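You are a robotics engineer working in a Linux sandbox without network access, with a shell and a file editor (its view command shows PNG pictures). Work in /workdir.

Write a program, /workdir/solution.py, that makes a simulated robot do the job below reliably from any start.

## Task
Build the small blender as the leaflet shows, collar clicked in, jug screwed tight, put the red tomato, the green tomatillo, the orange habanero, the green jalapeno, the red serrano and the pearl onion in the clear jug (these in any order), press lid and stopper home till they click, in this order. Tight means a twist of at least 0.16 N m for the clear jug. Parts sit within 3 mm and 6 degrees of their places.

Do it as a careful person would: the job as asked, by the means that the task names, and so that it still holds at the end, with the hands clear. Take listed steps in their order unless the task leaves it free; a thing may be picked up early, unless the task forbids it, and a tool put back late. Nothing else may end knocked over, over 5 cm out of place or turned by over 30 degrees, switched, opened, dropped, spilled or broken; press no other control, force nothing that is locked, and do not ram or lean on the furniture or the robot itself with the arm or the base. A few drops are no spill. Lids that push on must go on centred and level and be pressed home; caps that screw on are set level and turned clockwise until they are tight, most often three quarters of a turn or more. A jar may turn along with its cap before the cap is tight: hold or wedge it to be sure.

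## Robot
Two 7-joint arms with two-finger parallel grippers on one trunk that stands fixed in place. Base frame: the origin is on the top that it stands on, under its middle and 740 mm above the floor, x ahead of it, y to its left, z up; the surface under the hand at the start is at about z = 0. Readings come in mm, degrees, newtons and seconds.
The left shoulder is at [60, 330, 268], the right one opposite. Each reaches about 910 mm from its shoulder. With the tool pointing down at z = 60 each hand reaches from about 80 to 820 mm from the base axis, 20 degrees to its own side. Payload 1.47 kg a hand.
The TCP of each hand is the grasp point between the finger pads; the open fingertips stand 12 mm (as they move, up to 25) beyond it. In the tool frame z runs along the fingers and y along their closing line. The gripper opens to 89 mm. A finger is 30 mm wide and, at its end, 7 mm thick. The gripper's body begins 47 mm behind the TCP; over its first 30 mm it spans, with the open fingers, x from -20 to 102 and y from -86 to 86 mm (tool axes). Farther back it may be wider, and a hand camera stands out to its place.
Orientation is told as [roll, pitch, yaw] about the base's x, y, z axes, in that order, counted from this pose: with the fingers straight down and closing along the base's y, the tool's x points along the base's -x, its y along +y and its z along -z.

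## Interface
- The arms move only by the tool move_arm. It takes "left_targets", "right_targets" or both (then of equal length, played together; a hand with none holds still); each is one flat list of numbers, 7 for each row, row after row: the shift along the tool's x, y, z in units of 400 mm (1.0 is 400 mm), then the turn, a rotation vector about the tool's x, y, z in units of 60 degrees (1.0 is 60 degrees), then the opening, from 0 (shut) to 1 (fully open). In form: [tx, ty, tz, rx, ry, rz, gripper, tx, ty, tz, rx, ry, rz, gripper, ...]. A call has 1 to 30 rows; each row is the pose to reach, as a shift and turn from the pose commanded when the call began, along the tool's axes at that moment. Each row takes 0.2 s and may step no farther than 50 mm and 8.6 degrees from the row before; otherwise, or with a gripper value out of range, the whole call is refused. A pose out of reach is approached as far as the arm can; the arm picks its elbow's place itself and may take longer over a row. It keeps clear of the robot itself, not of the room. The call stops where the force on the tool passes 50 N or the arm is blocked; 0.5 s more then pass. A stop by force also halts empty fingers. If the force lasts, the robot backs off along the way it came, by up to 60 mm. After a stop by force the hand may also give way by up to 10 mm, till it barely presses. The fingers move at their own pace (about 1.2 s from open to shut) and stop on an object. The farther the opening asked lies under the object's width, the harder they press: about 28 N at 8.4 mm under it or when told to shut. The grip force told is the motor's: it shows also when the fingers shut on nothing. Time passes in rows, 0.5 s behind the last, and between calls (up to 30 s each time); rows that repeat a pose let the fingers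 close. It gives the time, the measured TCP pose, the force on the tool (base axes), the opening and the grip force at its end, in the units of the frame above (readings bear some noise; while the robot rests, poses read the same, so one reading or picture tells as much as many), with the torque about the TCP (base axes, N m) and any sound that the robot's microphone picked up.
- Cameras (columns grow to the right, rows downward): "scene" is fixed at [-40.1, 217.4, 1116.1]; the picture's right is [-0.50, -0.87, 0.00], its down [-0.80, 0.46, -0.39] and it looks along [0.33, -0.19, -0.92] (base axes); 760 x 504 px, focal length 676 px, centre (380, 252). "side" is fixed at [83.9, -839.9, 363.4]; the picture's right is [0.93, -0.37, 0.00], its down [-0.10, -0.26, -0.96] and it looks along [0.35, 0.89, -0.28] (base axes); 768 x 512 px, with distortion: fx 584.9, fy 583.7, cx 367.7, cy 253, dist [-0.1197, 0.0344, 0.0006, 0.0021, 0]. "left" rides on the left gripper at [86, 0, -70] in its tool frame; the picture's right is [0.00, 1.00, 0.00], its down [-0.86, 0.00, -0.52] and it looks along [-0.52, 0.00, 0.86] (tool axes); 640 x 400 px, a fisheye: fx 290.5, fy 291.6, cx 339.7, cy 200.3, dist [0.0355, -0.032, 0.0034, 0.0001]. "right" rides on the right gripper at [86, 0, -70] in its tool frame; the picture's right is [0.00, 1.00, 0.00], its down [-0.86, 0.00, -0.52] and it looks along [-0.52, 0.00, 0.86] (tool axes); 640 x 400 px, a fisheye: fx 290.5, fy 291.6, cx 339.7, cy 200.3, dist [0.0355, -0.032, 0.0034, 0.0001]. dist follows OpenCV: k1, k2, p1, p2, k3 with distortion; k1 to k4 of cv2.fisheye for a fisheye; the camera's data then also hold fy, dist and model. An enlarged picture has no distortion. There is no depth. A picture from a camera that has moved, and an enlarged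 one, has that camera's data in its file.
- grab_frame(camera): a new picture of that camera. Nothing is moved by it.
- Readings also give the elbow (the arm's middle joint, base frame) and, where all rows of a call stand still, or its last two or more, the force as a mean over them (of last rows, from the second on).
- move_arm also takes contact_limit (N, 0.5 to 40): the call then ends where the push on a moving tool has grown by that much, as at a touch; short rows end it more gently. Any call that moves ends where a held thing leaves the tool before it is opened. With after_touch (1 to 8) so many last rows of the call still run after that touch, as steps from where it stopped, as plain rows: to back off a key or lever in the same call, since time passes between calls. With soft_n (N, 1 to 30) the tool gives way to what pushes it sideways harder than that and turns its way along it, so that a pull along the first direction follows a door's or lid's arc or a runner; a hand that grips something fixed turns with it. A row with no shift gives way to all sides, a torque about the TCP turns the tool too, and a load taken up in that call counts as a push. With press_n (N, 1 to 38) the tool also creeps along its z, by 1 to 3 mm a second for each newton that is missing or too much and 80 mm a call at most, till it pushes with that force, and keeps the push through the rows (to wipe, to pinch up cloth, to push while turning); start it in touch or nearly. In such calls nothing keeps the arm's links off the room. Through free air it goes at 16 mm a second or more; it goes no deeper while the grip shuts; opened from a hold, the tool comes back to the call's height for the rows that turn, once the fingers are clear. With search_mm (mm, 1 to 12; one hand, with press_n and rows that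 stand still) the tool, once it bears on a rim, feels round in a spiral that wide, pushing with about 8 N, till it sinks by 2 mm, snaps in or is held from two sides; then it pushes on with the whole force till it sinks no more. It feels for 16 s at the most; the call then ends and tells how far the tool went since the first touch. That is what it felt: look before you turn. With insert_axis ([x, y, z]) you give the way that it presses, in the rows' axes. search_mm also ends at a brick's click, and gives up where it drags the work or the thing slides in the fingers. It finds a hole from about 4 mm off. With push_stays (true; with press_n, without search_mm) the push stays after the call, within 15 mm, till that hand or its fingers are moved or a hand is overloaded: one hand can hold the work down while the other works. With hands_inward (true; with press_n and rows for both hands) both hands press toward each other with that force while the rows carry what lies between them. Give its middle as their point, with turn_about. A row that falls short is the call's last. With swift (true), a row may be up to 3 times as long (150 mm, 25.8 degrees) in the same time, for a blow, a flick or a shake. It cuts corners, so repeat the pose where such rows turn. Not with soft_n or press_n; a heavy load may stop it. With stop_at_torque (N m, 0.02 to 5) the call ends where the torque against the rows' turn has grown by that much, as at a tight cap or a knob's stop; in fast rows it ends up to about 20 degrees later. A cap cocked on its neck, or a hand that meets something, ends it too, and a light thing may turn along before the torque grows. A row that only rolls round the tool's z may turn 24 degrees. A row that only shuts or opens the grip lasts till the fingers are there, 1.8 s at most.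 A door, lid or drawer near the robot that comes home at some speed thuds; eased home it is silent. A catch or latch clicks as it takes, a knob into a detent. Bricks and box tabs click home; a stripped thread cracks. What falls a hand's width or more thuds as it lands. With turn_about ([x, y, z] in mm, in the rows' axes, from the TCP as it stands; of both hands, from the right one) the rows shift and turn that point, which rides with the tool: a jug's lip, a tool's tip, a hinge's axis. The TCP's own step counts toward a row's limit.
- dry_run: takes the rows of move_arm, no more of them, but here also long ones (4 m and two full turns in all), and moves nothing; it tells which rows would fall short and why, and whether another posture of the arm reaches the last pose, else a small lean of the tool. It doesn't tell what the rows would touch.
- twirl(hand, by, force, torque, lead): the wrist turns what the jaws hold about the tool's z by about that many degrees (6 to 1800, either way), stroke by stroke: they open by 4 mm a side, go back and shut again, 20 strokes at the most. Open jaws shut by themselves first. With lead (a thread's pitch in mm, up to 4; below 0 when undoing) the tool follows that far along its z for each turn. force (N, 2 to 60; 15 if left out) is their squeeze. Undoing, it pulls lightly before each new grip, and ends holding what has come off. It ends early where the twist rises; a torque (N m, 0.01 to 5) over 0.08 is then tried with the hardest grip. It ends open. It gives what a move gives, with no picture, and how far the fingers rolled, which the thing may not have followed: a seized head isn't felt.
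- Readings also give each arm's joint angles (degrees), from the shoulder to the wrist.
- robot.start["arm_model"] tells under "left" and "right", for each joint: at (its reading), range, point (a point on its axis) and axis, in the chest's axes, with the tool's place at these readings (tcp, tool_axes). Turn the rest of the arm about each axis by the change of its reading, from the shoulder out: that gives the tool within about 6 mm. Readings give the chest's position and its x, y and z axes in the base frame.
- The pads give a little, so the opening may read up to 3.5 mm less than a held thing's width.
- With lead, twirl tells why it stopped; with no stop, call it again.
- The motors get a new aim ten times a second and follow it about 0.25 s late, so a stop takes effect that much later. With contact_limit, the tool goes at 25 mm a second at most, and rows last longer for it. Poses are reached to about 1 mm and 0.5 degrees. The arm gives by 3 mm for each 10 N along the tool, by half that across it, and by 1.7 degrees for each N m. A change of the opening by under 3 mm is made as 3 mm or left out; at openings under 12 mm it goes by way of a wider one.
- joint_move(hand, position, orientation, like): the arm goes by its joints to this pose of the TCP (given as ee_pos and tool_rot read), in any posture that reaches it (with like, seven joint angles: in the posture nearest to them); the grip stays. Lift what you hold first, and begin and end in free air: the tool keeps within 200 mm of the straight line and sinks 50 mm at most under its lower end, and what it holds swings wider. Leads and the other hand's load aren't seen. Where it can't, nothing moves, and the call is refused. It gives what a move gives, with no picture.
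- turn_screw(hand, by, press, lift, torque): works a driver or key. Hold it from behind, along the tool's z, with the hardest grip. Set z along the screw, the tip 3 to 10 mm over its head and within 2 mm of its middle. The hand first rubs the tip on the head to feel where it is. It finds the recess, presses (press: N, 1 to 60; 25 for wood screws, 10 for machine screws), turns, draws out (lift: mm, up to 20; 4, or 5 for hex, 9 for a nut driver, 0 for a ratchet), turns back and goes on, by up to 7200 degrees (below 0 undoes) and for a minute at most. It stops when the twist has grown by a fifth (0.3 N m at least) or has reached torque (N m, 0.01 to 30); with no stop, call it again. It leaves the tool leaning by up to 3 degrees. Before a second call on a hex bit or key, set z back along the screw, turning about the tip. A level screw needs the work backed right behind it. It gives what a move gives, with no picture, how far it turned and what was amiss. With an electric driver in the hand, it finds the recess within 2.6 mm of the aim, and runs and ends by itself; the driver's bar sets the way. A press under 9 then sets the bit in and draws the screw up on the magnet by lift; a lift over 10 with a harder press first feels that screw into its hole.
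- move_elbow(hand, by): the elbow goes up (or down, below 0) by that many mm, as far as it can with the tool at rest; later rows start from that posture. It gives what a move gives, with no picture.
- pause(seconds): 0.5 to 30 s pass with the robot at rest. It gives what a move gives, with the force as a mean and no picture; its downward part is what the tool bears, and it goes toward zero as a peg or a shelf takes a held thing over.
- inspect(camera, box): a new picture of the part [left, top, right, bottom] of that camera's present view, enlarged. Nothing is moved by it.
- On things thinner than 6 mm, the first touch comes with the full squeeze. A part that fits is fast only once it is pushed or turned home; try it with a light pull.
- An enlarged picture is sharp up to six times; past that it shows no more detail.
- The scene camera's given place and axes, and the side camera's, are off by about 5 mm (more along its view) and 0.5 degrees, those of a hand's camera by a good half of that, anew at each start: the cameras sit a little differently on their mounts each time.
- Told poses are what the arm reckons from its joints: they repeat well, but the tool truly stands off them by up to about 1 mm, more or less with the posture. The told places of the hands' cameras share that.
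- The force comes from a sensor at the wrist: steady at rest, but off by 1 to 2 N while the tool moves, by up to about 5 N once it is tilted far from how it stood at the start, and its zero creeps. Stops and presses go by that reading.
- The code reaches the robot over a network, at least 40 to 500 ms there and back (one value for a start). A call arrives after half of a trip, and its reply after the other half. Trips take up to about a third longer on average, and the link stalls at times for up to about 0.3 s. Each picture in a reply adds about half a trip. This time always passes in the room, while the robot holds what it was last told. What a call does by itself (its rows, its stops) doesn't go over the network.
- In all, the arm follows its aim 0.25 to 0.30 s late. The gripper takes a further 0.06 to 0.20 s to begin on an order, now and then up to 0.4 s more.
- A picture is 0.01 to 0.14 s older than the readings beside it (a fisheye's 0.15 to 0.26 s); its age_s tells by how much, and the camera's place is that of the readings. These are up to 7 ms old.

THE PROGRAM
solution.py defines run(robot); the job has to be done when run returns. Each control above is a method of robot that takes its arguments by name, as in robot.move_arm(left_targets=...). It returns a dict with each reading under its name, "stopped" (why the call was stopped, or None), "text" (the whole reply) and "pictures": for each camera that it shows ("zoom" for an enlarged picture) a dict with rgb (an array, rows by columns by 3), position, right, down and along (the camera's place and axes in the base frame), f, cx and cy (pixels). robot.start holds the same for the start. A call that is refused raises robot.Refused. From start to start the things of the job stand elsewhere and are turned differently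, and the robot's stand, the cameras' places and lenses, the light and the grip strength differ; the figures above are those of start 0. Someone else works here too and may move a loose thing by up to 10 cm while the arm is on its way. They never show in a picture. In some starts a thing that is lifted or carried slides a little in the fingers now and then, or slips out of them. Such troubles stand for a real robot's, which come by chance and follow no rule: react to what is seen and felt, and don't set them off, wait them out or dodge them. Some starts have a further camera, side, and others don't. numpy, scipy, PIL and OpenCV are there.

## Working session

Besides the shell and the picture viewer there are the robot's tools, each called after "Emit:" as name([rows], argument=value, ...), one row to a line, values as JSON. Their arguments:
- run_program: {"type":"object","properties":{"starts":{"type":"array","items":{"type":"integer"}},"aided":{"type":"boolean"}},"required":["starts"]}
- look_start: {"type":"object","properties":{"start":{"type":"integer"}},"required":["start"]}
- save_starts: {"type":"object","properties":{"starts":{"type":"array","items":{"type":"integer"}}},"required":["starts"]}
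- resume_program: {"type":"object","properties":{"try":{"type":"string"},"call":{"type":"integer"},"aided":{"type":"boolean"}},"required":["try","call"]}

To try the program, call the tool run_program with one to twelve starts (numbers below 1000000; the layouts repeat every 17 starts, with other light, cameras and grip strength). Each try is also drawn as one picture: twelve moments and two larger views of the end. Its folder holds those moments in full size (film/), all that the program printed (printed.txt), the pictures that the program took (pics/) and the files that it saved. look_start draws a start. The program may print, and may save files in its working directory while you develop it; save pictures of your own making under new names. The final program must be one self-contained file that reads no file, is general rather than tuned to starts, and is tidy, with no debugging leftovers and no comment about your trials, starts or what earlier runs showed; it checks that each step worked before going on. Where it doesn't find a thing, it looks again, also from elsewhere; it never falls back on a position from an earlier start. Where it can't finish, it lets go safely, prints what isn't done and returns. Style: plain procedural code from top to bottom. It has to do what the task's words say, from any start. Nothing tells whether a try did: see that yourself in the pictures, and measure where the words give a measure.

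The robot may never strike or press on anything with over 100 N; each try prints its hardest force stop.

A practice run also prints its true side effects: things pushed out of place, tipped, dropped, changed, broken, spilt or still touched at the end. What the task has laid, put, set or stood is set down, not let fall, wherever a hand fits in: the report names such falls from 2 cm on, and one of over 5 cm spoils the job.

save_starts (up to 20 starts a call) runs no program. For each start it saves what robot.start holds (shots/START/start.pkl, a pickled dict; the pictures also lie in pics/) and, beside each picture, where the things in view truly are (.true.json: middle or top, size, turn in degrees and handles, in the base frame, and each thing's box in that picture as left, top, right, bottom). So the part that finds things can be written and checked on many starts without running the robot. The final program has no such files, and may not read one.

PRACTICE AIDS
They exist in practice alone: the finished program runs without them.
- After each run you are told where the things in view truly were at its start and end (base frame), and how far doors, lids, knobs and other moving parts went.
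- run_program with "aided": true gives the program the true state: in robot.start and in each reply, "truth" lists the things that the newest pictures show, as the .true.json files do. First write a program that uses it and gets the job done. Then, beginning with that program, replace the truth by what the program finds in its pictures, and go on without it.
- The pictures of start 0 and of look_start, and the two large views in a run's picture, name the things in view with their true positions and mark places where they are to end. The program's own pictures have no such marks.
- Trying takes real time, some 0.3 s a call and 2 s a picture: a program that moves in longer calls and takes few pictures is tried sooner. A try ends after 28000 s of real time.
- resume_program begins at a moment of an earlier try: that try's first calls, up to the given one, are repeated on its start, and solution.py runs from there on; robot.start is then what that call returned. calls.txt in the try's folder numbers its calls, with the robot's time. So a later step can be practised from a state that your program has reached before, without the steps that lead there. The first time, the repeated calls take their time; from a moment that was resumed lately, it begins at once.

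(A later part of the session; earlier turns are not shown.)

```bash
cd /workdir && sed -n 224,266p runs/065_start170/log.txt | cut -c1-260; cat src/e_sight.py
```

```text
   798     start_on : right total 0.3 {'yaw': 285} z-axis [ 0. -0. -1.] x-axis [ 0.47  0.88 -0.  ]
      [move_arm t=800.8 stop=None reach=False heard=thud]
DROPPED stopper off [ 2.02 11.4 ] fall 71 'thud' rel [ 10.98 229.11  27.  ] TRUE stopper [332.0, 313.0, 27.0] yaw 178.0 tilt 95 z [4.0, 49.0]
BACKOFF 807.5 stopper [322.3  96.6 398.4] 0.0 22.7 TRUE stopper [332.0, 313.0, 27.0] yaw 178.0 tilt 95 z [4.0, 49.0]
   828         sight_from_sides stopper: #67 at [321.02  83.89 279.  ] False  TRUE stopper [332.0, 313.0, 27.0] yaw 178.0 tilt 95 z [4.0, 49.0]
   859             measure stopper: #68 sup 0.44 err [ -92.58 -219.83   -2.08] tilt 112.2/95
   859             measure stopper: #68 sup 0.24 err [  46.49 -302.43  -11.9 ] tilt 0.1/95
   859             measure stopper: #68 sup 0.63 err [ -16.65 -146.37   -5.24] tilt 87.5/95
   859             measure stopper: #68 sup 0.33 err [  44.86 -209.31   -4.93] tilt 91.4/95
   859                   swing right: refused room 61/9/14 arm 242/220/220 from [47, 2, 12, 102, -1, 61, 0] to [61, 33, 0, 86, 1, 66, 13] other [-39, -30, -1, 117, 0, 94, 0]
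   859                 travel right: NO TRAVEL
   859                   swing right: refused room 61/2/10 arm 242/231/231 from [47, 2, 12, 102, -1, 61, 0] to [60, 32, 0, 88, 2, 65, 26] other [-39, -30, -1, 117, 0, 94, 0]
   859                 travel right: NO TRAVEL
   878             sight_from_sides stopper: #71 at [315.35 166.63  21.76] True err [ -11.22 -138.33   -7.34] tilt 108.0/95 TRUE stopper [332.0, 313.0, 27.0] yaw 178.0 tilt 95 z [4.0, 49.0]
   878           sight_fallen stopper: #71 True err [ -11.22 -138.33   -7.34] tilt 108.0/95 TRUE stopper [332.0, 313.0, 27.0] yaw 178.0 tilt 95 z [4.0, 49.0]
   897         start_on : left total 4.9 {} z-axis [-0.01 -0.57 -0.82] x-axis [ 0.01  0.82 -0.57]
   909         touch left: True short [0.87 0.49 9.78] F [-0.7 -0.6  0.5] 
   917       turn_up stopper: TRUE stopper [332.0, 313.0, 27.0] yaw 179.0 tilt 95 z [4.0, 49.0]
   920             measure stopper: #72 sup 0.61 err [  -7.4  -148.57   -4.05] tilt 91.9/95
   920             measure stopper: #72 sup 0.36 err [  -5.26 -133.16  -11.04] tilt 0.2/95
   920             measure stopper: #72 sup 0.22 err [  49.28 -214.05  -11.21] tilt 0.1/95
   920             measure stopper: #72 sup 0.29 err [  52.6  -224.22   -5.36] tilt 44.7/95
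   920             measure stopper: #72 sup 0.36 err [ -28.05 -126.97   -4.67] tilt 91.5/95
   920                   swing left: refused room 49/-9/9 arm 436/436/470 from [29, -36, 1, 136, -3, 66, 16] to [25, -17, -1, 150, 5, 50, 49] other [-38, -30, -1, 117, 0, 93, 0]
   937             sight_from_sides stopper: #75 at [324.6  164.43  22.95] False err [ -11.22 -138.33   -7.34] tilt 108.0/95 TRUE stopper [332.0, 313.0, 27.0] yaw 179.0 tilt 95 z [4.0, 49.0]
   937           sight_fallen stopper: #75 False err [ -11.22 -138.33   -7.34] tilt 108.0/95 TRUE stopper [332.0, 313.0, 27.0] yaw 179.0 tilt 95 z [4.0, 49.0]
   937         sight stopper left: #75 False err [ -11.22 -138.33   -7.34] tilt 108.0/95
   964             measure stopper: #76 sup 0.37 err [ -11.8  -124.2    -4.93] tilt 68.5/95
   964             measure stopper: #76 sup 0.47 err [ -16.38 -148.56   -4.2 ] tilt 68.3/95
   964             measure stopper: #76 sup 0.32 err [ -90.93 -189.18  -11.72] tilt 0.2/95
   964             measure stopper: #76 sup 0.30 err [  45.85 -217.62  -10.98] tilt 0.2/95
   964             measure stopper: #76 sup 0.40 err [ -40.63 -150.93   -4.82] tilt 68.5/95
   964             measure stopper: #76 sup 0.36 err [ -75.09 -124.54   -4.07] tilt 68.5/95
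   978             sight_from_sides stopper: #79 at [315.62 164.44  22.8 ] True err [ -12.53 -141.34   -3.52] tilt 59.1/95 TRUE stopper [332.0, 313.0, 27.0] yaw 179.0 tilt 95 z [4.0, 49.0]
   978           sight_fallen stopper: #79 True err [ -12.53 -141.34   -3.52] tilt 59.1/95 TRUE stopper [332.0, 313.0, 27.0] yaw 179.0 tilt 95 z [4.0, 49.0]
   998         start_on : right total 24.9 {} z-axis [ 0.   -0.42 -0.91] x-axis [-0.01  0.91 -0.42]
      [move_arm t=1001.7 stop=stopped in row 7 (right hand): the force on the tool passed its limit  reach=False heard=None]
      [move_arm t=1005.1 stop=None reach=True heard=None]
      [move_arm t=1006.1 stop=None reach=True heard=None]
  1009       turn_up stopper: TRUE stopper [332.0, 313.0, 27.0] yaw 179.0 tilt 95 z [4.0, 49.0]
  1021         sight_from_sides stopper: #82 at [321.02  83.89 279.  ] False err [ -12.53 -141.34   -3.52] tilt 59.1/95 TRUE stopper [332.0, 313.0, 27.0] yaw 179.0 tilt 95 z [4.0, 49.0]
  1048             measure stopper: #83 sup 0.41 err [ -11.89 -144.2    -4.59] tilt 68.1/95
  1048             measure stopper: #83 sup 0.37 err [ -12.04 -124.39   -4.97] tilt 68.6/95


# ---------------------------------------------------------------- measuring things where they lie

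# Height and width of the diameter across which a fallen part is taken, and the tilt up to which it counts as standing.
WAISTS = {"collar": (11, 58, 14), "rotor": (12, 48, 36), "stopper": (15, 37, 10)}

# How high the lowest point of a part may be once it has landed on the blender.
PERCHES = {"collar": (92, 103), "rotor": (86, 94, 102), "gasket": (100, 106, 112), "lid": (248, 256, 264),
           "stopper": (259, 266, 274)}


def tipped(angle, count):
    """No tilt, and a tilt by that angle in each of count directions."""
    return [np.eye(4)] + [turn(carry(turn(Z, way), X), angle) for way in np.arange(count) * 360 / count]


def lowest(name, pose):
    """The height of a part's lowest point."""
    return min(carry(pose, level * Z)[2] - outer * np.hypot(*pose[:2, 2])
               for _, outer, *levels in MODELS[name]["solid"] for level in levels)


def fallen_poses(name, point, step, grounds):
    """Poses, about step degrees apart, of a part that may lie any way up at a point, on grounds of those heights."""
    poses = [tilt @ shift(0, 0, -12) for angle in np.arange(0, 181 if name in WAISTS else 46, step)
             for tilt in tipped(angle, int(360 / step * np.sin(np.radians(angle))) + 1)[1:]]
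    return [shift(point[:2], ground - lowest(name, pose)) @ pose for pose in poses for ground in grounds]


def resting_poses(name, place):
    """The poses in which a part may rest at a spotted place."""
    x, y = place[:2, 3]
    if name == "jug":
        middle = shift(x, y, 54) @ turn(Z, bearing(place[:3, 0]))
        return [middle @ turn(Z, yaw) @ turn(Y, lean) @ turn(Z, roll) @ shift(0, 0, -75)
                for yaw in range(-15, 16, 3) for lean in (85, 90) for roll in (-60, 60)]
    feet, tilts = {"motor": ((0, -6, 6), tipped(0, 0)), "rotor": ((7,), tipped(30, 12)),
                   "gasket": ((16, 8, 0), tipped(20, 8))}.get(name, ((8, 0), tipped(7, 6)))
    return [shift(x, y, foot + 12) @ tilt @ shift(0, 0, -12) for tilt in tilts for foot in feet]


def measure(name, poses, view, reach=15, rise=4):
    """A part's pose from its edges, starting from the first and the likeliest of the poses, and its support."""
    lean = {"motor": 0.3, "blender": 0.3, "collar": 4, "rotor": 4, "gasket": 3, "jug": 3}.get(name, 1.5)
    spread = [3, 3, rise, lean, lean, 6 if name == "jug" else 0.01]
    coarse = 1.6 if name == "jug" else 1
    starts = [search_edges(name, pose, [view], reach * coarse, max(1.5, reach / 30) * coarse) for pose in poses]
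    starts = starts[:1] + best_first(starts[1:])[:7]
    fits = [fit_edges(name, pose, [view], spread, 2.5 * coarse) for _, pose in starts]
    return max(fits, key=lambda fit: fit[1] - 0.008 * min(slant(fit[0]), 20 if name == "gasket" else 10))


def find_tabs(view, belief):
    """Turns the collar's pose to where its tabs show, by their edges and by having the colour of its rim.

    The belief tells how well earlier pictures bore out each degree of half a turn.
    """
    def colours(points):
        return sample(softened(view, 1.3), project(view, carry(pose, points)))

    pose = things["collar"] @ turn(Z, -bearing(things["collar"][:3, 0]))
    rim = np.median(colours(np.insert(oval(27), 2, 20, axis=1)[None]), axis=(0, 1))
    tabs = [(x, y, 7) for x in (-35, -32, 32, 35) for y in (-2, 2)]
    differences = colours([carry(turn(Z, yaw), tabs) for yaw in range(180)]) - rim
    alike = np.exp(-3 * np.linalg.norm(differences - 0.8 * differences.mean(-1, keepdims=True), axis=-1)).mean(1)
    edges = np.prod([find_slots(edge, pose, view) for edge in ("tab left", "tab right", "tab end")], axis=0)
    state["tabs"] = belief * (np.cbrt(edges) * alike + 0.02)
    things["collar"] = pose @ turn(Z, state["tabs"].argmax())


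def note_pose(name, pose, view, belief):
    """Notes where a part lies, turned to the collar's tabs or to the ribs on which the gasket may rest."""
    things[name] = pose
    if name == "collar":
        find_tabs(view, belief)
    if name == "gasket":
        scores = ndimage.gaussian_filter1d(find_slots("ribs", pose, view), 7, mode="wrap")
        things[name] = pose @ turn(Z, scores.argmax())


def middle_of(name):
    return carry(things[name], Z * {"motor": 92, "jug": 75}.get(name, 12))


def breadth(name):
    return 100 if name == "jug" else max(x + radius for x, radius, _, _ in BULK[name])


def borne_out(name, support):
    return support > {"motor": 0.6, "jug": 0.38}.get(name, 0.5)


def shows_handle(pose, view):
    """Whether the picture is teal where a jug in that pose has its handle."""
    points = np.vstack([np.linspace(start, end, 3) for start, end, *_ in MODELS["jug"]["tubes"]])
    level, fits = shades(sample(view["rgb"], project(view, carry(pose, points))[None]).astype(np.float32), "teal")
    return np.mean(fits * np.minimum(level, 1)) > 0.25


def shows_colour(name, pose, view):
    """Whether, if a part is black, the picture is black round its waist in that pose."""
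    if LOOKS[name][0] != "dark":
        return True
    height, width, _ = WAISTS[name]
    points = carry(pose, np.insert(oval(width / 2 - 2), 2, height, axis=1))
    colour = np.median(sample(view["rgb"], project(view, points)[None]), axis=(0, 1))
    dark = colour.max() < 0.7 * np.percentile(view["rgb"].max(-1), 75)
    return (dark or pose[2, 3] > 80) and np.ptp(colour) < 0.45 * (colour.max() + 12)


def find_onion_outline(place, view):
    """How plainly the onion's outline, which stays crisp under a shadow, shows near a place, and where it does."""
    roundness, pose = search_edges("onion's outline", placed(eye(view), place[:3, 3]), [view], 18, 1.5)
    return roundness, shift(pose[:3, 3])


def promise(name, score, place):
    """A spotted place's score, less where the thing was missed before or where blender, leaflet or robot stand."""
    misses = sum(thing == name and apart(point, place[:, 3]) < 25 for thing, point in state["missed"])
    on_blender = name != "motor" and "motor" in things and apart(place[:, 3], axis_point(0)) < 65
    on_robot = min(apart(place[:, 3], foot) for foot in (read_chest() + 25 * X, *map(shoulder, HANDS))) < 70
    x, y, _ = relative(things["leaflet"], place)[:3, 3] if name != "leaflet" and "leaflet" in things else -X
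    return score - 0.1 * misses - (on_blender or on_robot or (x > 10 and abs(y) < 250))


def sight(name, hand, point, reach):
    """Looks for a loose thing within reach of a point, from where the hand is; true if it was found."""
    view = close_view(hand, point, reach + breadth(name) + 15)
    found = [(promise(name, score, place) - apart(place[:, 3], point) / 1000, place)
             for score, place in spot(name, [view], point, reach)]
    if name == "motor":
        found.append((1, search_edges(name, shift(point[:2], 0), [view], reach, 2.5)[1]))
    if name in state["upset"]:
        return sight_fallen(name, view, [place for score, place in best_first(found)[:8] if score > 0.2])
    for score, place in best_first(found)[:3]:
        if score < (0.5 if name in VEGETABLES and reach > 20 else 0.35):
            break
        if name == "onion":
            roundness, place = find_onion_outline(place, view)
            if roundness < 0.45 and score < 0.75:
                continue
        if name in VEGETABLES:
            things[name] = placed(place, [*place[:2, 3], 8])
            return True
        pose, support = measure(name, resting_poses(name, place), view)
        if borne_out(name, support) and (name != "jug" or shows_handle(pose, view)):
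            note_pose(name, pose, view, 1)
            return True
    return False


def sight_fallen(name, view, places):
    """Checks the likeliest of the places on the table for a part that may lie any way up; true if it is there."""
    fits = [measure(name, fallen_poses(name, place[:, 3], 22.5, [4]), view) for place in places]
    found = best_first((support + shows_colour(name, pose, view), pose) for pose, support in fits if support > 0.45)
    return bool(found) and sight_from_sides(name, carry(found[0][1], 12 * Z), (0, 8), 20, 0.45)


def sight_perched(name, point):
    """If a place is over the blender, checks whether a part has landed on top of it; true if so."""
    if name not in PERCHES or apart(point, axis_point(0)) > 90:
        return False
    return sight_from_sides(name, axis_point(blender_top() + 5), PERCHES[name], 36, 0.55)


def sight_from_sides(name, point, grounds, reach, least):
    """Views a point from three sides for a part that lies any way up within reach; true if it has the least support."""
    views = []
    for aside in -80, 0, 80:
        hand = look_at(point, HANDS, 220, aside)
        if hand:
            views.append(close_view(hand, point, breadth(name) + reach + 12))
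    if len(views) < 2:
        return False
    starts = [search_edges(name, pose, views, reach, reach / 10) for pose in fallen_poses(name, point, 15, grounds)]
    fits = [fit_edges(name, start, views, [4, 4, 4, 10, 10, 0.01], 4) for _, start in best_first(starts)[:16]]
    pose, support = max(fits, key=lambda fit: fit[1])
    weakest = min(fit_edges(name, pose, [view], [0.01] * 6)[1] for view in views)
    if support < least or weakest < 0.3 or not any(shows_colour(name, pose, view) for view in views):
        state["tried"] += [option(view["hand"], [view["tool"]], FULL_OPENING) for view in views]
        return False
    note_pose(name, pose, views[-1], 1)
    return True


def sight_closely(name, hand):
    """Measures a thing from just above it; false if it isn't where it was."""
    if name in VEGETABLES:
        return sight(name, hand, middle_of(name), 15)
    view = close_view(hand, middle_of(name), breadth(name) + 22)
    others = [] if name == "jug" else resting_poses(name, shift(middle_of(name)))
    pose, support = measure(name, [things[name], *others], view, 7)
    if not borne_out(name, support):
        return False
    note_pose(name, pose, view, state["tabs"])
    return True


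def look_at(point, hands, distance, aside=0, lean=15):
    """Takes one of the hands to where its camera looks steeply down on a point; gives that hand."""
    options = []
    for hand in hands:
        outward = point - shoulder(hand)
        options += [option(hand, [viewpoint(point, bearing(outward) + off, pitch, distance)], FULL_OPENING,
                           ((off - aside) / 40) ** 2 + ((pitch - lean) / 10) ** 2 + np.linalg.norm(outward) / 200)
                    for off in range(-90, 91, 15) for pitch in (-5, 5, 15, 25)]
    way = start_on(options)
    return way and way["hand"]


def leads(name):
    """The places where a thing may lie, the likeliest first."""
    found = [(promise(name, score, place), place) for score, place in state["spotted"][name]]
    return [place for score, place in best_first(found) if score > 0.25]


def assume(name):
    """Takes a thing that hasn't been seen from close by to lie at its likeliest place."""
    if name not in things and leads(name):
        things[name] = resting_poses(name, leads(name)[0])[0] if name in MODELS else leads(name)[0]


def survey(aside=0):
    """Looks over the whole table and notes, for each thing, the places where it may lie."""
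    views = []
    for hand, side in zip(HANDS, (1, -1)):
        for x, y in (390, 430), (210, 470), (270, 90):
            if look_at(np.array([x, side * y + aside, 0.0]), [hand], 540, aside):
                views.append(wide_view(hand))
    state["spotted"] = {name: spot(name, views, np.array([360, -60]), np.array([290, 760])) for name in LOOKS}
    assume("leaflet")


def may_have_fallen(name):
    """Notes that a part may lie any way up from now on."""
    if name in WAISTS:
        state["upset"].add(name)


def locate(name):
    """Finds a loose thing: where it was last seen, where else it may be, and then by searching the table afresh.

    The likeliest place is viewed from up to three sides, as the hand's own shadow or a glare may hide the thing.
    """
    for aside, distance in (0, 420), (50, 420), (-50, 420), (-15, 260):
        if aside:
            may_have_fallen(name)
            survey(aside)
        points = [middle_of(name)] if name in things and not aside else []
        points += [lead[:3, 3] for lead in leads(name)[:5] if not points or apart(lead[:3, 3], points[0]) > 60]
        for point in 3 * points[:1] + points[1:]:
            if sight_perched(name, point):
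                return
            hand = look_at(point, HANDS, distance, aside)
            if hand:
                look = option(hand, [tool(hand)], FULL_OPENING)
                if sight(name, hand, point, 110):
                    return
                state["tried"].append(look)
    raise Trouble(f"the {name} wasn't found")


def calibrate(hand):
    """Finds how a camera truly sits on its hand, by viewing the motor from three sides; true if it worked."""
    centre = middle_of("motor")
    outward = bearing(centre - shoulder(hand))
    options = []
    for lean in 0, 10, 20, -10:
        tilt = shift(centre) @ turn(carry(turn(Z, outward), Y), -lean) @ shift(-centre)
        for spread in 100, 80, 60:
            for off in -30, 0, 30:
                path = [tilt @ viewpoint(centre, outward + off + side * spread, 0, 155) for side in (-1, 0, 1)]
                cost = (abs(lean) + 100 - spread) / 8
                options.append(option(hand, [above(hand, path[0]), *path], FULL_OPENING, cost))
    way = start_on(options)
    views, poses, mount = [], [], state["mount"][hand]
    for pose in way["path"][1:] if way else []:
        move(hand, pose)
        views.append(close_view(hand, centre, 80))
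        pose, support = measure("motor", resting_poses("motor", shift(centre)), views[-1])
        if not borne_out("motor", support):
            return False
        poses.append(pose)
    if not way or solve_mount(views, poses) > 0.8:
        state["mount"][hand] = mount
        return False
    poses = [measure("motor", [shift(*centre[:2], 0)], view)[0] for view in views]
    slots = sum(find_slots("slots", pose, view) for pose, view in zip(poses, views))
    things["motor"] = shift(*np.mean(poses, axis=0)[:2, 3], 0) @ turn(Z, slots.argmax())
    return True


def axis_point(height):
    return np.array([*things["motor"][:2, 3], height])


def move_blender(by):
    things.update({part: shift(by[:2], 0) @ things[part] for part in state["built"] if part in things})


def sight_blender(hand, reach):
    """Measures the blender within reach of where it stood and notes its place; gives the picture, if it shows."""
    MODELS["blender"] = blender_model()
    top, tall = MODELS["blender"]["rings"][0][1], "jug" in state["built"]
    view = close_view(hand, axis_point(top - 30 * tall), 70 + 25 * tall + reach)
    starts = [things["motor"], search_edges("blender", things["motor"], [view], reach, 2.5)[1]]
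    pose, support = measure("blender", starts, view, 4.5, 0.7)
    if support < 0.45:
        return None
    by = carry(pose, Z * top) - axis_point(top)
    if reach < 20 or np.linalg.norm(by[:2]) > 4:
        move_blender(by)
    return dict(view, top=carry(pose, Z * top))


def find_blender(hands):
    """Looks for the blender with one of the hands, which are empty, and measures it from close by; gives that hand."""
    height = 200 if "jug" in state["built"] else 100
    for aside in 0, 50, -50:
        hand = look_at(axis_point(height), hands, 360, aside)
        if hand and sight_blender(hand, 120):
            if "collar" not in state["built"]:
                found = calibrate(hand)
            else:
                found = look_at(axis_point(height), [hand], height + 70, aside) and sight_blender(hand, 8)
            if found:
                return hand
    raise Trouble("the blender wasn't found again")


def sight_load(hand):
    """Measures how a part lies in the fingers."""
    name, held = state["held"][hand]
    view = close_view(hand, carry(tool(hand) @ held, 12 * Z), breadth(name) + 20)
    starts = [view["tool"] @ held, *(search_edges(name, shift(0, 0, -sunk) @ view["tool"] @ held, [view], 15, 1.5)[1]
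                                     for sunk in (0, 4, 8))]
    pose, support = measure(name, starts, view, 3, 2)
    if support > 0.35:
        state["held"][hand] = name, relative(view["tool"], pose)


def side_views(helper):
    """Two pictures of what hangs over the collar, from different sides, each set right by the collar's place in it."""
    views, headings = [], []
    for _ in range(4):
        options = [option(helper, [viewpoint(axis_point(150), heading, pitch, distance)], FULL_OPENING,
                          distance / 100 + sum(20 * np.cos(np.radians(heading - seen)) ** 4 for seen in headings),
                          heading=heading)
                   for heading in range(0, 360, 15) for pitch in (-25, -35, 85) for distance in (260, 330)
                   if all(abs(wrap(heading - seen, 180)) > 35 for seen in headings)]
        way = start_on(options)
        blender = way and sight_blender(helper, 20)
        if blender:
            view = close_view(helper, axis_point(185), 105)
            views.append(dict(view, tool=shift(112 * Z - blender["top"]) @ view["tool"]))
            headings.append(way["heading"])
        elif way:
            state["tried"].append(way)
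        park(helper)
        if len(views) == 2:
            break
    return [dict(view, tool=shift(axis_point(0)) @ view["tool"]) for view in views]


def locate_foot(pose, views):
    """The jug's pose with its foot where the sight lines to it cross, and how far they pass each other."""
    for reach, step in (9, 0.5), (3, 0.2):
        feet = np.array([search_edges("jug's foot", pose, [view], reach, step)[1][:3, 3] for view in views])
        lines = unit(feet - [eye(view)[:3, 3] for view in views])
        across = np.eye(3) - lines[:, None] * lines[..., None]
        pose = placed(pose, np.linalg.solve(across.sum(0), np.einsum("nij,nj->i", across, feet)))
    return pose, np.linalg.norm(np.einsum("nij,nj->ni", across, feet - pose[:3, 3]), axis=1).sum()


def sight_hanging_jug(hand):
    """The other hand measures how the held jug hangs over the collar; true if it could."""
    guess = tool(hand) @ state["held"][hand][1]
    things["jug"], state["busy"] = guess, hand
    try:
        views = side_views(other(hand))
    finally:
        del things["jug"]
        state["busy"] = None
    if len(views) < 2:
        return False
    pose = guess
    for pivot in 149, 0, 0:
        starts = [pose @ shift(0, 0, pivot) @ tilt @ shift(0, 0, -pivot) for tilt in tipped(2.5, 6) + tipped(6, 12)]
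        fits = [fit_edges("jug", start, views, [3, 3, 3, 3, 3, 6], 4) for start in starts]
        pose, support = max(fits, key=lambda fit: fit[1])
        pose, gap = locate_foot(pose, views)
    if support < 0.29 or gap > 1.5 or np.linalg.norm((pose - guess)[:3, 3]) > 30:
        return False
    state["held"][hand] = "jug", relative(tool(hand), pose)
    return True
```

```bash
cd /workdir && cat src/f_pick.py
```

```text
# ---------------------------------------------------------------- picking up

# How high on a thing the fingertips go, its width there, and the opening to come with.
GRIPS = {
    "motor": (94.5, 76, FULL_OPENING),
    "collar": (13, 58, 72), "rotor": (26, 13, 30), "gasket": (-5, 5.7, 14), "jug": (0, 9.3, 36),
    "lid": (14, 45.3, 62), "stopper": (13, 37, 54), "tomato": (3, 39.5, 60), "tomatillo": (3, 34.6, 56),
    "onion": (3, 33, 54), "habanero": (2, 27.3, 50), "jalapeno": (1, 19.6, 44), "serrano": (1, 14.6, 40),
}


def grips(name):
    """The tool poses, in a thing's frame, by which it can be held, each with a cost.

    The jug is pinched by its rim, the gasket by its wall with the fingers' corners down between the ribs.
    """
    height, width, _ = GRIPS[name]
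    if name == "jug":
        rim = shift(48, 0, 149) @ turn(Y, 6.5) @ shift(0, 0, -4)
        return [(turn(Z, around) @ rim @ turn(X, lean) @ downward(heading),
                 ((abs(lean) - 45) / 10) ** 2 + 3 * (lean * heading > 0))
                for around in range(40, 321, 10) for lean in (-55, -45, -35, 35, 45, 55) for heading in (90, -90)]
    if name == "gasket":
        level, corner = things[name][2, 3], shift(15, 0, -tip_reach(width))
        on_ribs, height = 11 < level < 80, height if level < 80 else 1
        return [(turn(Z, heading) @ shift(0, side * 21.3, height) @ downward(0, pitch) @ corner,
                 (45 - pitch) / 5 + 20 * (on_ribs and heading % 180 > 0))
                for heading in range(0, 360, 20) for side in (1, -1) for pitch in (35, 45)]
    headings = (0, 180) if name in ("jalapeno", "serrano") else range(0, 360, 15)
    climb, corner = (0.22, 0) if name in VEGETABLES else (0.07, 10)
    return [(shift(0, 0, height + climb * abs(pitch)) @ downward(heading, pitch)
             @ shift(np.clip(pitch / 2, -corner, corner), 0, -tip_reach(width)), abs(pitch) / 2.5)
            for heading in headings for pitch in (0, -10, 10, -20, 20, -30, 30)]


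def way_in(name, grip):
    """The poses through which the tool comes to a grip: to look from, just short of it, and the grip."""
    pose = things[name] @ grip
    near = pose @ shift(0, 0, -45) if name == "jug" else shift(22 * things[name][:3, 2]) @ pose
    return [shift(0, 0, 80 if name == "jug" else 48) @ near, near, pose]


def ways_to_grip(name):
    """The ways to a thing, dearer where the hand would then have a hard time at the blender."""
    choices = [(grip, cost) for grip, cost in grips(name) if (things[name] @ grip)[2, 2] < -0.35]
    options = []
    for hand in HANDS:
        for grip, cost in choices:
            path = way_in(name, grip)
            askew = 0 if name == "jug" else 60 * path[-1][2, 1] ** 2
            options.append(option(hand, [above(hand, path[0]), *path], GRIPS[name][2], cost + askew, grip=grip))
    options = rank(options, [name])
    options = [way for hand in HANDS for way in [way for way in options if way["hand"] == hand][:6]]
    for way in options:
        onward = rank(ways_to_seat(name, way["hand"], np.linalg.inv(way["grip"])), [name, *state["built"]])
        way["cost"] += onward[0]["total"] if onward else np.inf
    return options


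def steady_grip(hand):
    """Waits until the fingers are at rest, and gives their force."""
    readings = []
    for _ in range(8):
        wait(hand, 2)
        readings.append((read(hand, "grip_width"), read(hand, "grasp_force")))
        if len(readings) > 2 and all(np.ptp(readings[-3:], axis=0) < (0.7, 1.5)):
            break
    return np.mean(readings[-3:], axis=0)[1]


def squeeze_gently(hand, width):
    """Closes on soft food of about that width until it is just held; a step under 3 mm needs a run-up."""
    opening = width + 1.5
    for _ in range(7):
        if state["opening"][hand] - opening < 3.1:
            set_opening(hand, opening + 5)
        set_opening(hand, opening)
        pressure = steady_grip(hand)
        if pressure > 3.3:
            break
        opening -= 3.2 if pressure < 0.7 and opening > width else max(0.5, (5 - pressure) / 2.5)


def has_hold(hand, name):
    if name in VEGETABLES:
        return read(hand, "grasp_force") > 2
    return abs(read(hand, "grip_width") - GRIPS[name][1]) < (4.5 if name == "jug" else 3)


def hangs_loose(name, hand):
    """Whether the hand has the jug and its rim has slid out to the fingertips."""
    return name == "jug" and read(hand, "grip_width") < GRIPS[name][1] - 1.6


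def keep_hold(hand):
    """Closes further on food that has settled in the fingers, and raises Slipped if the hand is empty."""
    load = state["held"][hand]
    if load[0] in VEGETABLES and read(hand, "grasp_force") < 1.5:
        state["held"][hand] = None
        set_opening(hand, state["opening"][hand] - 3.1)
        state["held"][hand] = load
    if read(hand, "grasp_force") < 1.5 or read(hand, "grip_width") < 2:
        raise Slipped


def take(name, hand, grip):
    """From above a thing, goes down, grips it and lifts it; true if the hand then has it."""
    height, width, opening = GRIPS[name]
    set_opening(hand, opening)
    _, near, pose = way_in(name, grip)
    if not settle(hand, near, 0.5):
        return False
    if name in VEGETABLES:
        touch(hand, shift(0, 0, -height - 16) @ pose)
        ground = tool(hand)[2, 3] - pose[2, 3] + 8 + height + tip_reach(width) - tip_reach(opening)
        if ground > 13:
            return False
        move(hand, shift(0, 0, ground - 8) @ pose, hold=1)
        squeeze_gently(hand, width)
    else:
        if touch(hand, pose) and np.linalg.norm((tool(hand) - pose)[:3, 3]) > {"jug": 8, "gasket": 7.5}.get(name, 3):
            return False
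        set_opening(hand, 0)
    if not has_hold(hand, name):
        return False
    origin = tool(hand)
    if not (nudge(hand, 15 * Z, pace=5) and has_hold(hand, name)):
        touch(hand, origin)
        return False
    if name not in ("gasket", "jug", *state["upset"]):
        state["cleared"].append(things[name])
    lift(name, hand, origin)
    return True


def lift(name, hand, origin):
    """Notes that the hand holds a thing, which it gripped in that pose, and lifts it clear."""
    state["origin"] = origin
    state["held"][hand] = name, relative(origin, things.pop(name))
    nudge(hand, 110 * Z, pace=20)


def let_go(hand, opening):
    state["held"][hand] = None
    set_opening(hand, opening)


def back_off(name, hand):
    """Lets go of a thing, or of nothing after a miss, and takes the hand up."""
    let_go(hand, GRIPS[name][2])
    withdraw(hand)


def withdraw(hand):
    """Backs the empty hand out along its fingers and opens it in free air."""
    move(hand, tool(hand) @ shift(0, 0, -60), 15)
    rise(hand)
    set_opening(hand, FULL_OPENING)


def ways_to_fallen(name):
    """The ways to grip a fallen part across its level diameter, each with the pitch at which to set it down."""
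    height, width, _ = WAISTS[name]
    pose, options = things[name], []
    ground = blender_top() if pose[2, 3] > 80 else lowest(name, pose)
    for heading in bearing(pose[:3, 2]) + np.arange(0, 360, 15):
        ahead, aside, up = carry(turn(Z, -heading), pose[:3, 2])
        tilt = np.degrees(np.arctan2(ahead, up))
        for pitch in range(-35, 66, 10) if abs(aside) < 0.15 else ():
            ending = np.clip(pitch + tilt, -30, 68)
            cost = ((pitch + tilt - ending) / 15) ** 2 + (pitch / 30) ** 2
            tips = shift(carry(pose, height * Z)) @ downward(heading, pitch) @ shift(0, 0, 5)
            tips[2, 3] = max(tips[2, 3], ground + 15 * abs(tips[2, 0]) + 1)
            grip = tips @ shift(0, 0, -tip_reach(width))
            path = [shift(0, 0, 90) @ grip, shift(0, 0, 40) @ grip, grip]
            options += [option(hand, [above(hand, grip), *path], width + 30, cost, ending=ending) for hand in HANDS]
    return options


def set_down(name, hand, pitch):
    """Sets a held part down with the hand at that pitch, where something has been cleared away or else where it lay."""
    held, opening, options = state["held"][hand][1], read(hand, "grip_width") + 12, []
    for place, cost in [(place, 0) for place in state["cleared"]] + [(state["origin"] @ held, 20)]:
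        for heading in range(0, 360, 15):
            part = downward(heading, pitch) @ held
            pose = shift((place - part @ shift(12 * Z))[:2, 3], 8 - lowest(name, part)) @ downward(heading, pitch)
            path = [above(hand, pose, 300), shift(0, 0, 90) @ pose, shift(0, 0, 25) @ pose, pose]
            options.append(option(hand, path, opening, cost))
    way = start_on(options)
    if not way:
        return put_back(hand)
    if move(hand, way["path"][1]) and move(hand, way["path"][2], 15):
        touch(hand, shift(0, 0, -11) @ way["path"][3])
    things[name] = tool(hand) @ held
    let_go(hand, opening)
    nudge(hand, 70 * Z, pace=10)
    withdraw(hand)


def turn_up(name):
    """Turns a fallen part toward upright, by as much as the hand can lean: about a quarter turn."""
    way = start_on(ways_to_fallen(name), [name])
    if not way:
        state["missed"].append((name, middle_of(name)))
        del things[name]
        return
    hand, (_, high, near, grip) = way["hand"], way["path"]
    state["tried"].append(way)
    set_opening(hand, way["opening"])
    if move(hand, high) and settle(hand, near, 0.5):
        touch(hand, grip)
    if tool(hand)[2, 3] < grip[2, 3] + 4 and set_opening(hand, 0) > WAISTS[name][1] - 4:
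        lift(name, hand, tool(hand))
        set_down(name, hand, way["ending"])
    else:
        set_opening(hand, way["opening"])
        withdraw(hand)


def pick_up(name):
    """Finds a thing, stands it on its foot if it has fallen over, and lifts it; gives the hand that holds it."""
    for _ in range(8):
        locate(name)
        if name in state["upset"] and slant(things[name]) > WAISTS[name][2]:
            turn_up(name)
            continue
        way = start_on(ways_to_grip(name), [name])
        if not way:
            continue
        hand = way["hand"]
        state["tried"].append(way)
        if move(hand, way["path"][1]) and sight_closely(name, hand):
            grip = min((grip for grip, _ in grips(name)),
                       key=lambda grip: np.linalg.norm((things[name] @ grip - way["path"][-1]) * [50, 50, 50, 1]))
            if take(name, hand, grip):
                return hand
        state["missed"].append((name, middle_of(name)))
        back_off(name, hand)
    raise Trouble(f"the {name} couldn't be picked up")


def put_back(hand):
    """Sets what a hand still holds down where it came from."""
    name, held = state["held"][hand]
    hover = shift(0, 0, 40) @ state["origin"]
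    try:
        if start_on([option(hand, [above(hand, hover), hover], GRIPS[name][1])]):
            move(hand, hover)
        touch(hand, placed(tool(hand), [*tool(hand)[:2, 3], state["origin"][2, 3] - 5]))
    except Slipped:
        may_have_fallen(name)
    things[name] = state["origin"] @ held
    let_go(hand, max(GRIPS[name][2], read(hand, "grip_width") + 8))
    withdraw(hand)


def awkwardness(pose):
    """By how much a place is too near to one of the shoulders or too far from it."""
    distances = [apart(pose[:, 3], shoulder(hand)) for hand in HANDS]
    return max(250 - min(distances), max(distances) - 650, 0)


def slide_back(hands):
    """If the motor unit has been put where the arms can't work on it, slides it by its socket to where it stood."""
    if awkwardness(things["motor"]) < awkwardness(state["stand"]) + 15:
        return
    by = shift((state["stand"] - things["motor"])[:2, 3], 0)
    if np.linalg.norm(by[:3, 3]) > 150 or "jug" in state["built"]:
        return
    options = []
    for grip, cost in grips("motor"):
        _, near, pose = way_in("motor", grip)
        cost += 20 * (pose[:3, 0] @ unit(by[:3, 3])) ** 2
        options += [option(hand, [above(hand, near), near, pose, by @ pose], FULL_OPENING, cost) for hand in hands]
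    way = start_on(options, state["built"])
    if not way:
        return
    hand, (_, near, pose, _) = way["hand"], way["path"]
    if settle(hand, near, 0.5) and not touch(hand, pose):
        if abs(set_opening(hand, 0) - GRIPS["motor"][1]) < 5:
            move(hand, by @ shift(0, 0, 2) @ tool(hand), 5)
            nudge(hand, -2 * Z)
            move_blender(tool(hand)[:3, 3] - pose[:3, 3])
        set_opening(hand, FULL_OPENING)
    withdraw(hand)
    find_blender([hand])
```

```bash
cd /workdir && cat src/a_base.py
```

```text
"""Builds the small blender, fills it with the vegetables and closes it.

Lengths are in mm, angles in degrees and forces in N. A pose is a 4 x 4 matrix.
A part's own frame has its origin in the middle of its foot and z along its axis.
"""
import cv2
import numpy as np
from scipy import ndimage, optimize
from scipy.spatial.transform import Rotation

HANDS = ("left", "right")
X, Y, Z = np.eye(3)
FULL_OPENING = 88.8
TRAVEL_HEIGHT = 400
VEGETABLES = ("tomato", "tomatillo", "onion", "habanero", "jalapeno", "serrano")

# Cylinders round each thing, for keeping clear of it: x of the axis, radius, foot, top.
BULK = {
    "motor": [(0, 80, 0, 50), (0, 62, 0, 92), (0, 38, 0, 104)],
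    "collar": [(0, 38, 0, 8), (0, 29, 0, 20)],
    "rotor": [(0, 24, 0, 20), (0, 7, 0, 37)],
    "gasket": [(0, 24, 0, 4)],
    "jug": [(0, 25, 0, 20), (0, 46, 25, 80), (0, 52, 80, 149), (70, 12, 50, 141), (88, 9, 50, 141)],
    "lid": [(0, 57, 0, 13), (0, 23, 0, 28)],
    "stopper": [(0, 19, 0, 24)],
    "tomato": [(0, 21, 0, 36)],
    "tomatillo": [(0, 19, 0, 31)],
    "onion": [(0, 17, 0, 31)],
    "habanero": [(0, 15, 0, 30)],
    "jalapeno": [(-15, 11, 0, 20), (0, 11, 0, 20), (15, 11, 0, 20)],
    "serrano": [(-17, 9, 0, 16), (0, 9, 0, 16), (17, 9, 0, 16)],
}

state = {}
things = {}


class Trouble(Exception):
    """The job can't be carried on."""


class Slipped(Exception):
    """A hand has lost what it held."""


# ---------------------------------------------------------------- geometry

def unit(vector):
    return vector / np.linalg.norm(vector, axis=-1, keepdims=True)


def apart(point, another):
    """The level distance between two points."""
    return np.linalg.norm(point[:2] - another[:2])


def wrap(angle, period=360):
    return (angle + period / 2) % period - period / 2


def bearing(vector):
    return np.degrees(np.arctan2(vector[..., 1], vector[..., 0]))


def slant(pose):
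    """The angle between a pose's z and the vertical."""
    return np.degrees(np.arccos(np.clip(pose[2, 2], -1, 1)))


def shift(*by):
    pose = np.eye(4)
    pose[:3, 3] = np.hstack(by)
    return pose


def turn(axis, angle=1):
    pose = np.eye(4)
    pose[:3, :3] = Rotation.from_rotvec(np.multiply(axis, angle), degrees=True).as_matrix()
    return pose


def placed(pose, position):
    return shift(position - pose[:3, 3]) @ pose


def carry(pose, points):
    return np.asarray(points) @ pose[:3, :3].T + pose[:3, 3]


def relative(origin, pose):
    return np.linalg.inv(origin) @ pose


def rotation_of(pose):
    return Rotation.from_matrix(pose[..., :3, :3]).as_rotvec(degrees=True)


def between(start, end, share):
    step = relative(start, end)
    return start @ shift(share * step[:3, 3]) @ turn(rotation_of(step), share)


def downward(heading, pitch=0):
    """Fingers down, the camera's side toward heading; pitch swings the tips to that side."""
    return turn(Z, heading) @ turn(Y, -pitch) @ turn(X, 180)


def tip_reach(opening):
    """How far the fingertips stand beyond the TCP."""
    return np.sqrt(55 ** 2 - (opening / 2 - 8.9) ** 2) - 30


# ---------------------------------------------------------------- robot calls

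def call(name, **arguments):
    reply = getattr(state["robot"], name)(**arguments)
    if "left_ee_pos" in reply:
        state["reading"] = reply
        state["heard"] += str(reply.get("heard") or "")
        for hand in HANDS:
            if state["held"][hand]:
                keep_hold(hand)
    return reply


def other(hand):
    return HANDS[hand == "left"]


def read(hand, name):
    return np.array(state["reading"][f"{hand}_{name}"], float)


def tool(hand):
    pose = shift(read(hand, "ee_pos"))
    angles = Rotation.from_euler("xyz", read(hand, "tool_rot"), degrees=True)
    pose[:3, :3] = angles.as_matrix() @ np.diag([-1.0, 1, -1])
    return pose


def force(hand):
    return read(hand, "mean force" if f"{hand}_mean force" in state["reading"] else "contact_force")


def row(hand, step, opening=None):
    opening = state["opening"][hand] if opening is None else opening
    return [*step[:3, 3] / 400, *rotation_of(step) / 60, np.clip(opening / FULL_OPENING, 0, 1)]


def play(hand, rows, **options):
    """Runs the rows; true if they ran to their end."""
    reply = call("move_arm", **{f"{hand}_targets": np.ravel(rows).tolist()}, **options)
    return not reply["stopped"] and "out of reach" not in reply["text"]


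def move(hand, goal, pace=40, hold=0, **options):
    """Moves the tool straight to a pose, at most pace mm a row."""
    step = relative(tool(hand), goal)
    count = int(max(np.linalg.norm(step[:3, 3]) / pace, np.linalg.norm(rotation_of(step)) / 7)) + 1
    if count + hold > 30:
        halfway = between(tool(hand), goal, 0.5)
        return move(hand, halfway, pace, **options) and move(hand, goal, pace, hold, **options)
    shares = np.minimum(np.arange(1, count + hold + 1) / count, 1)
    return play(hand, [row(hand, between(np.eye(4), step, share)) for share in shares], **options)


def nudge(hand, by, **options):
    return move(hand, shift(by) @ tool(hand), **options)


def settle(hand, goal, within=0.3, pace=15):
    """Moves to a pose and works off what friction in the joints leaves, at the foot of a held thing or at the TCP."""
    point = state["held"][hand][1][:3, 3] if state["held"][hand] else np.zeros(3)
    for count in range(6):
        miss = carry(goal, point) - carry(tool(hand), point)
        if count and np.linalg.norm(miss) < within:
            break
        if not move(hand, goal if count < 2 else shift(miss) @ tool(hand), pace, hold=1):
            return False
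    return True


def touch(hand, goal, limit=3):
    """Creeps to a pose until the tool meets something; true if it did."""
    for _ in range(8):
        before = tool(hand)[:3, 3]
        if move(hand, goal, 4, contact_limit=limit):
            return False
        if np.linalg.norm(goal[:3, 3] - before) - np.linalg.norm(goal[:3, 3] - tool(hand)[:3, 3]) < 1:
            break
    return True


def wait(hand, rows=3, **options):
    return play(hand, [row(hand, np.eye(4))] * rows, **options)


def set_opening(hand, opening):
    state["opening"][hand] = opening
    wait(hand, 1)
    return float(read(hand, "grip_width"))


# ---------------------------------------------------------------- planning

def shoulder(hand):
    return np.add(state["arms"][hand]["point"][0], read_chest())


def read_chest():
    return np.array(state["reading"]["chest position"])


def arm_frames(hand, joints):
    """Tool poses, and the joints' places and axes, for an array of postures."""
    arm = state["arms"][hand]
    pose = np.tile(shift(read_chest()), (len(joints), 1, 1))
    points, axes = np.zeros((2, len(joints), 7, 3))
    for i, (point, axis) in enumerate(zip(np.array(arm["point"]), unit(np.array(arm["axis"])))):
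        points[:, i] = pose[:, :3, :3] @ point + pose[:, :3, 3]
        axes[:, i] = pose[:, :3, :3] @ axis
        swing = Rotation.from_rotvec(np.outer(joints[:, i] - arm["at"][i], axis), degrees=True)
        pose[:, :3, :3] = pose[:, :3, :3] @ swing.as_matrix()
        pose[:, :3, 3] = points[:, i] - pose[:, :3, :3] @ point
    end = shift(arm["tcp"])
    end[:3, :3] = np.transpose(arm["tool_axes"])
    return pose @ end, points, axes


def plain_postures(hand, poses):
    """Elbow-up postures from which to start the search for the poses."""
    side = 1 if hand == "right" else -1
    azimuth = bearing(poses[:, :3, 3] - 200 * poses[:, :3, 2] - shoulder(hand))
    heading = np.degrees(np.arctan2(poses[:, 1, 0] + poses[:, 0, 1], poses[:, 0, 0] - poses[:, 1, 1]))
    joints = np.tile([0.0, 0, 0, 110, 0, 70, 0], (len(poses), 1))
    joints[:, 0] = side * azimuth
    joints[:, 6] = np.clip(side * wrap(azimuth - heading), -160, 160)
    return joints


def solve_postures(hand, poses, joints):
    """Damped inverse kinematics; gives the postures and how far each misses its pose."""
    low, high = np.transpose(state["arms"][hand]["range"])
    for count in range(24):
        now, points, axes = arm_frames(hand, joints)
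        miss = np.hstack([poses[:, :3, 3] - now[:, :3, 3], 3.5 * rotation_of(poses @ np.linalg.inv(now))])
        size = np.linalg.norm(miss, axis=1)
        effect = np.dstack([np.cross(axes, now[:, None, :3, 3] - points), 200 * axes])
        inverse = effect @ np.linalg.inv(effect.transpose(0, 2, 1) @ effect + 100 * np.eye(6))
        relax = np.radians(joints) * [0, 0, -0.3, 0, -0.1, 0, 0] * (count < 16)
        wanted = miss * np.minimum(1, 150 / (size + 1e-6))[:, None] - np.einsum("nj,njk->nk", relax, effect)
        joints = np.clip(joints + np.degrees(relax + np.einsum("njk,nk->nj", inverse, wanted)), low + 3, high - 3)
    return joints, size


def load_balls(hand):
    """Balls round what a hand holds, in its tool's frame."""
    if not state["held"][hand]:
        return np.zeros((0, 4))
    name, held = state["held"][hand]
    return np.array([(*carry(held, (x, 0, (foot + top) / 2)), max(radius, (top - foot) / 2))
                     for x, radius, foot, top in BULK[name]])


def hand_balls(opening):
    """Balls round the fingers, the gripper, its camera and the wrist: x, y, z, radius."""
    tip, half = tip_reach(opening), opening / 2
    balls = [(x, half + 3.5, tip - 4, 4) for x in (-11, 0, 11)]
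    balls += [(x, half + 7, tip - z, 8) for x in (-7, 7) for z in (20, 36)]
    balls += [(0, 41 + 0.31 * opening, z, 17) for z in (-42, -68)] + [(0, 18, -92, 38)]
    balls += [(x, -y, z, radius) for x, y, z, radius in balls]
    return np.array(balls + [(85, 0, -78, 27), (50, 0, -110, 22), (0, 0, -150, 46), (0, 0, -205, 50)])


def clearance(balls, ignore=()):
    """The least gap between each set of balls and the table, the things on it or the sill behind the leaflet."""
    centres, radii = balls[..., :3], balls[..., 3]
    sill = min(things["leaflet"][0, 3] + 150, 685) if "leaflet" in things else 620
    gaps = np.minimum(np.where(radii > 5, centres[..., 2], np.inf), sill - centres[..., 0])
    for name in things.keys() - set(ignore):
        x, y, z = np.moveaxis(carry(np.linalg.inv(things[name]), centres), -1, 0)
        if name == "leaflet":
            gaps = np.minimum(gaps, np.max([0.58 * z - 0.81 * x, abs(y) - 220, z - 265], axis=0) - 10)
        for middle, radius, foot, top in BULK.get(name, []):
            out, over = np.hypot(x - middle, y) - radius, np.maximum(z - top, foot - z)
            gap = np.hypot(np.maximum(out, 0), np.maximum(over, 0)) + np.minimum(np.maximum(out, over), 0)
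            gaps = np.minimum(gaps, gap)
    return (gaps - radii).min(-1)


def above(hand, pose, height=TRAVEL_HEIGHT, farthest=560):
    """The pose raised to travelling height, at a distance from the shoulder that suits the arm."""
    outward = (pose[:3, 3] - 200 * pose[:3, 2] - shoulder(hand)) * [1, 1, 0]
    distance = np.linalg.norm(outward)
    inward = outward * (np.clip(distance, 260, farthest) / distance - 1)
    return shift(inward + Z * max(0, height - pose[2, 3])) @ pose


def option(hand, path, opening, cost=0, **notes):
    return dict(hand=hand, path=path, opening=opening, cost=cost + state["handicap"][hand], **notes)


def dearness(way):
    """A ranked way's cost, raised where the hand has tried before, most of all if turned alike."""
    steps = [relative(way["path"][-1], tried["path"][-1]) for tried in state["tried"] if tried["hand"] == way["hand"]]
    return way["total"] + sum(2 + 10 * np.exp(-np.sum(rotation_of(step) ** 2) / 35 ** 2)
                              for step in steps if np.linalg.norm(step[:3, 3]) < 110)


def arm_balls(hand, joints, balls):
    """Balls round the hand and then the forearm, for an array of postures with the hand's balls for each."""
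    poses, points, _ = arm_frames(hand, joints)
    centres = np.einsum("nij,nbj->nbi", poses[:, :3, :3], balls[..., :3]) + poses[:, None, :3, 3]
    forearm = np.linspace(points[:, 3], points[:, 4], 4, axis=1)
    return np.hstack([np.dstack([centres, balls[..., 3]]), np.insert(forearm, 3, 58, axis=2)])


def gap_between(balls, others):
    """The least gap between each set of balls and the others."""
    distances = np.linalg.norm(balls[..., None, :3] - others[:, :3], axis=-1)
    return (distances - balls[..., 3:] - others[:, 3]).min((-1, -2))


def column(hand, radius, top):
    return np.array([(*shoulder(hand)[:2], height, radius) for height in range(top, 0, -40)])


def arm_now(hand):
    return arm_balls(hand, read(hand, "joint angles")[None], hand_balls(state["opening"][hand])[None])[0]


def room_taken(hand):
    """Balls round an arm that the other must keep out of; an arm that isn't at work will be parked."""
    balls = column(hand, 125, 450)
    return np.vstack([balls, arm_now(hand) + [0, 0, 0, 50]]) if state["busy"] == hand else balls


def rank(options, ignore=()):
    """Sorts ways through a path of poses by posture and clearance, and drops those that won't do."""
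    for hand in HANDS:
        own = [way for way in options if way["hand"] == hand]
        if not own:
            continue
        paths = np.array([way["path"] for way in own])
        balls = np.array([hand_balls(way["opening"]) for way in own])
        low, high = np.transpose(state["arms"][hand]["range"])
        joints = plain_postures(hand, paths[:, 0])
        worst, tightest = np.zeros(len(own)), np.full(len(own), np.inf)
        for i, poses in enumerate(paths.transpose(1, 0, 2, 3)):
            joints, miss = solve_postures(hand, poses, joints)
            if i == 0:
                first = joints
            arm = arm_balls(hand, joints, balls)
            tightest = np.min([tightest, clearance(arm, ignore), gap_between(arm, room_taken(other(hand))),
                               gap_between(arm[:, :-4], column(hand, 70, 330))], axis=0)
            margin = np.minimum(joints - low, high - joints)
            stretch = np.linalg.norm(arm[:, -1, :3] - shoulder(hand), axis=1)
            strain = ((np.maximum(14 - margin, 0) / 6) ** 2).sum(1) + (np.maximum(stretch - 520, 0) / 70) ** 2
            strain += (joints[:, 2] / 35) ** 2 + (joints[:, 4] / 100) ** 2 + (joints[:, 6] / 85) ** 4
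            strain += (np.maximum(20 - joints[:, 5], 0) / 20) ** 2
            worst = np.maximum(worst, np.where(miss < 1.5, strain, np.inf))
        for way, strain, gap, joints in zip(own, worst, tightest, first):
            way["joints"] = joints
            way["total"] = way["cost"] + strain + (max(18 - gap, 0) / 6) ** 2 if gap > 0 else np.inf
    return sorted((way for way in options if way["total"] < np.inf), key=dearness)


def rise(hand, height=TRAVEL_HEIGHT):
    """Goes up to travelling height, the first stretch straight."""
    if tool(hand)[2, 3] < height - 60:
        nudge(hand, Z * min(110, height - 60 - tool(hand)[2, 3]))
    if tool(hand)[2, 3] < height - 25:
        move(hand, above(hand, tool(hand), height))


def is_clear(hand, start, end):
    """Whether the hand and its load keep clear of the room and of the other arm between two postures."""
    balls = np.vstack([hand_balls(state["opening"][hand]), load_balls(hand)])
    balls = arm_balls(hand, np.linspace(start, end, 16), np.tile(balls, (16, 1, 1)))
    margins = (clearance(balls[:, :-4]), 15), (gap_between(balls, arm_now(other(hand))), 0)
    return all(min(gaps) >= min(wanted, gaps[0], gaps[-1]) for gaps, wanted in margins)


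def swing(hand, pose, joints):
    """Goes by the joints to a pose in free air; false if the way isn't clear or the robot can't."""
    if not is_clear(hand, read(hand, "joint angles"), joints):
        return False
    angles = Rotation.from_matrix(pose[:3, :3] @ np.diag([-1.0, 1, -1])).as_euler("xyz", degrees=True)
    try:
        call("joint_move", hand=hand, position=pose[:3, 3].tolist(), orientation=angles.tolist(), like=joints.tolist())
    except state["robot"].Refused:
        return False
    return np.linalg.norm(tool(hand)[:3, 3] - pose[:3, 3]) < 10


def parking_place(hand):
    heading = 40 if hand == "left" else -40
    return placed(downward(heading), shoulder(hand) + carry(turn(Z, heading), [310, 0, 130]))


def travel(hand, pose, joints):
    """Swings to a pose, if need be by way of one that is higher and nearer to the shoulder, or of the parking place."""
    if swing(hand, pose, joints):
        return True
    postures = read(hand, "joint angles") + np.outer((0.5, 0.2, 0.8), joints - read(hand, "joint angles"))
    vias = [above(hand, via, TRAVEL_HEIGHT + 50, 330) for via in arm_frames(hand, postures)[0]]
    vias = np.array([*vias, parking_place(hand)])
    postures = np.vstack([postures, plain_postures(hand, vias[-1:])])
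    for via, posture, miss in zip(vias, *solve_postures(hand, vias, postures)):
        if miss < 1.5 and is_clear(hand, posture, joints) and swing(hand, via, posture):
            return swing(hand, pose, joints)
    return False


def park(hand):
    """Takes a hand out to its own side, clear of the work."""
    pose = parking_place(hand)
    if np.linalg.norm(tool(hand)[:3, 3] - pose[:3, 3]) > 30:
        rise(hand)
        travel(hand, pose, solve_postures(hand, pose[None], plain_postures(hand, pose[None]))[0][0])


def reaches(hand, path):
    """Asks the robot whether the hand gets through the path from where it is."""
    rows = [row(hand, relative(tool(hand), pose)) for pose in path]
    reply = call("dry_run", **{f"{hand}_targets": np.ravel(rows).tolist()})
    return not reply.get(f"{hand} hand would fall short")


def start_on(options, ignore=()):
    """Brings a hand to the start of the best way that the robot can follow, and gives that way."""
    ways = rank(options, ignore)
    for _ in range(min(8, len(ways))):
        way = ways.pop(0)
        hand, path = way["hand"], way["path"]
        if state["busy"] != other(hand):
            park(other(hand))
        rise(hand, min(TRAVEL_HEIGHT, path[0][2, 3]))
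        if travel(hand, path[0], way["joints"]) and (len(path) == 1 or reaches(hand, path[1:])):
            return way
        state["tried"].append(way)
        ways.sort(key=dearness)
    return None


def begin(robot):
    things.clear()
    state.update(robot=robot, reading=robot.start, arms=robot.start["arm_model"], heard="", built=["motor"],
                 missed=[], tried=[], cleared=[], upset=set(), busy=None, tabs=1, held=dict.fromkeys(HANDS),
                 handicap=dict.fromkeys(HANDS, 50), opening=dict.fromkeys(HANDS, FULL_OPENING),
                 mount=dict.fromkeys(HANDS, np.eye(4)))
    state["lens"] = {hand: as_view(robot.start["pictures"][hand], hand) for hand in HANDS}
```

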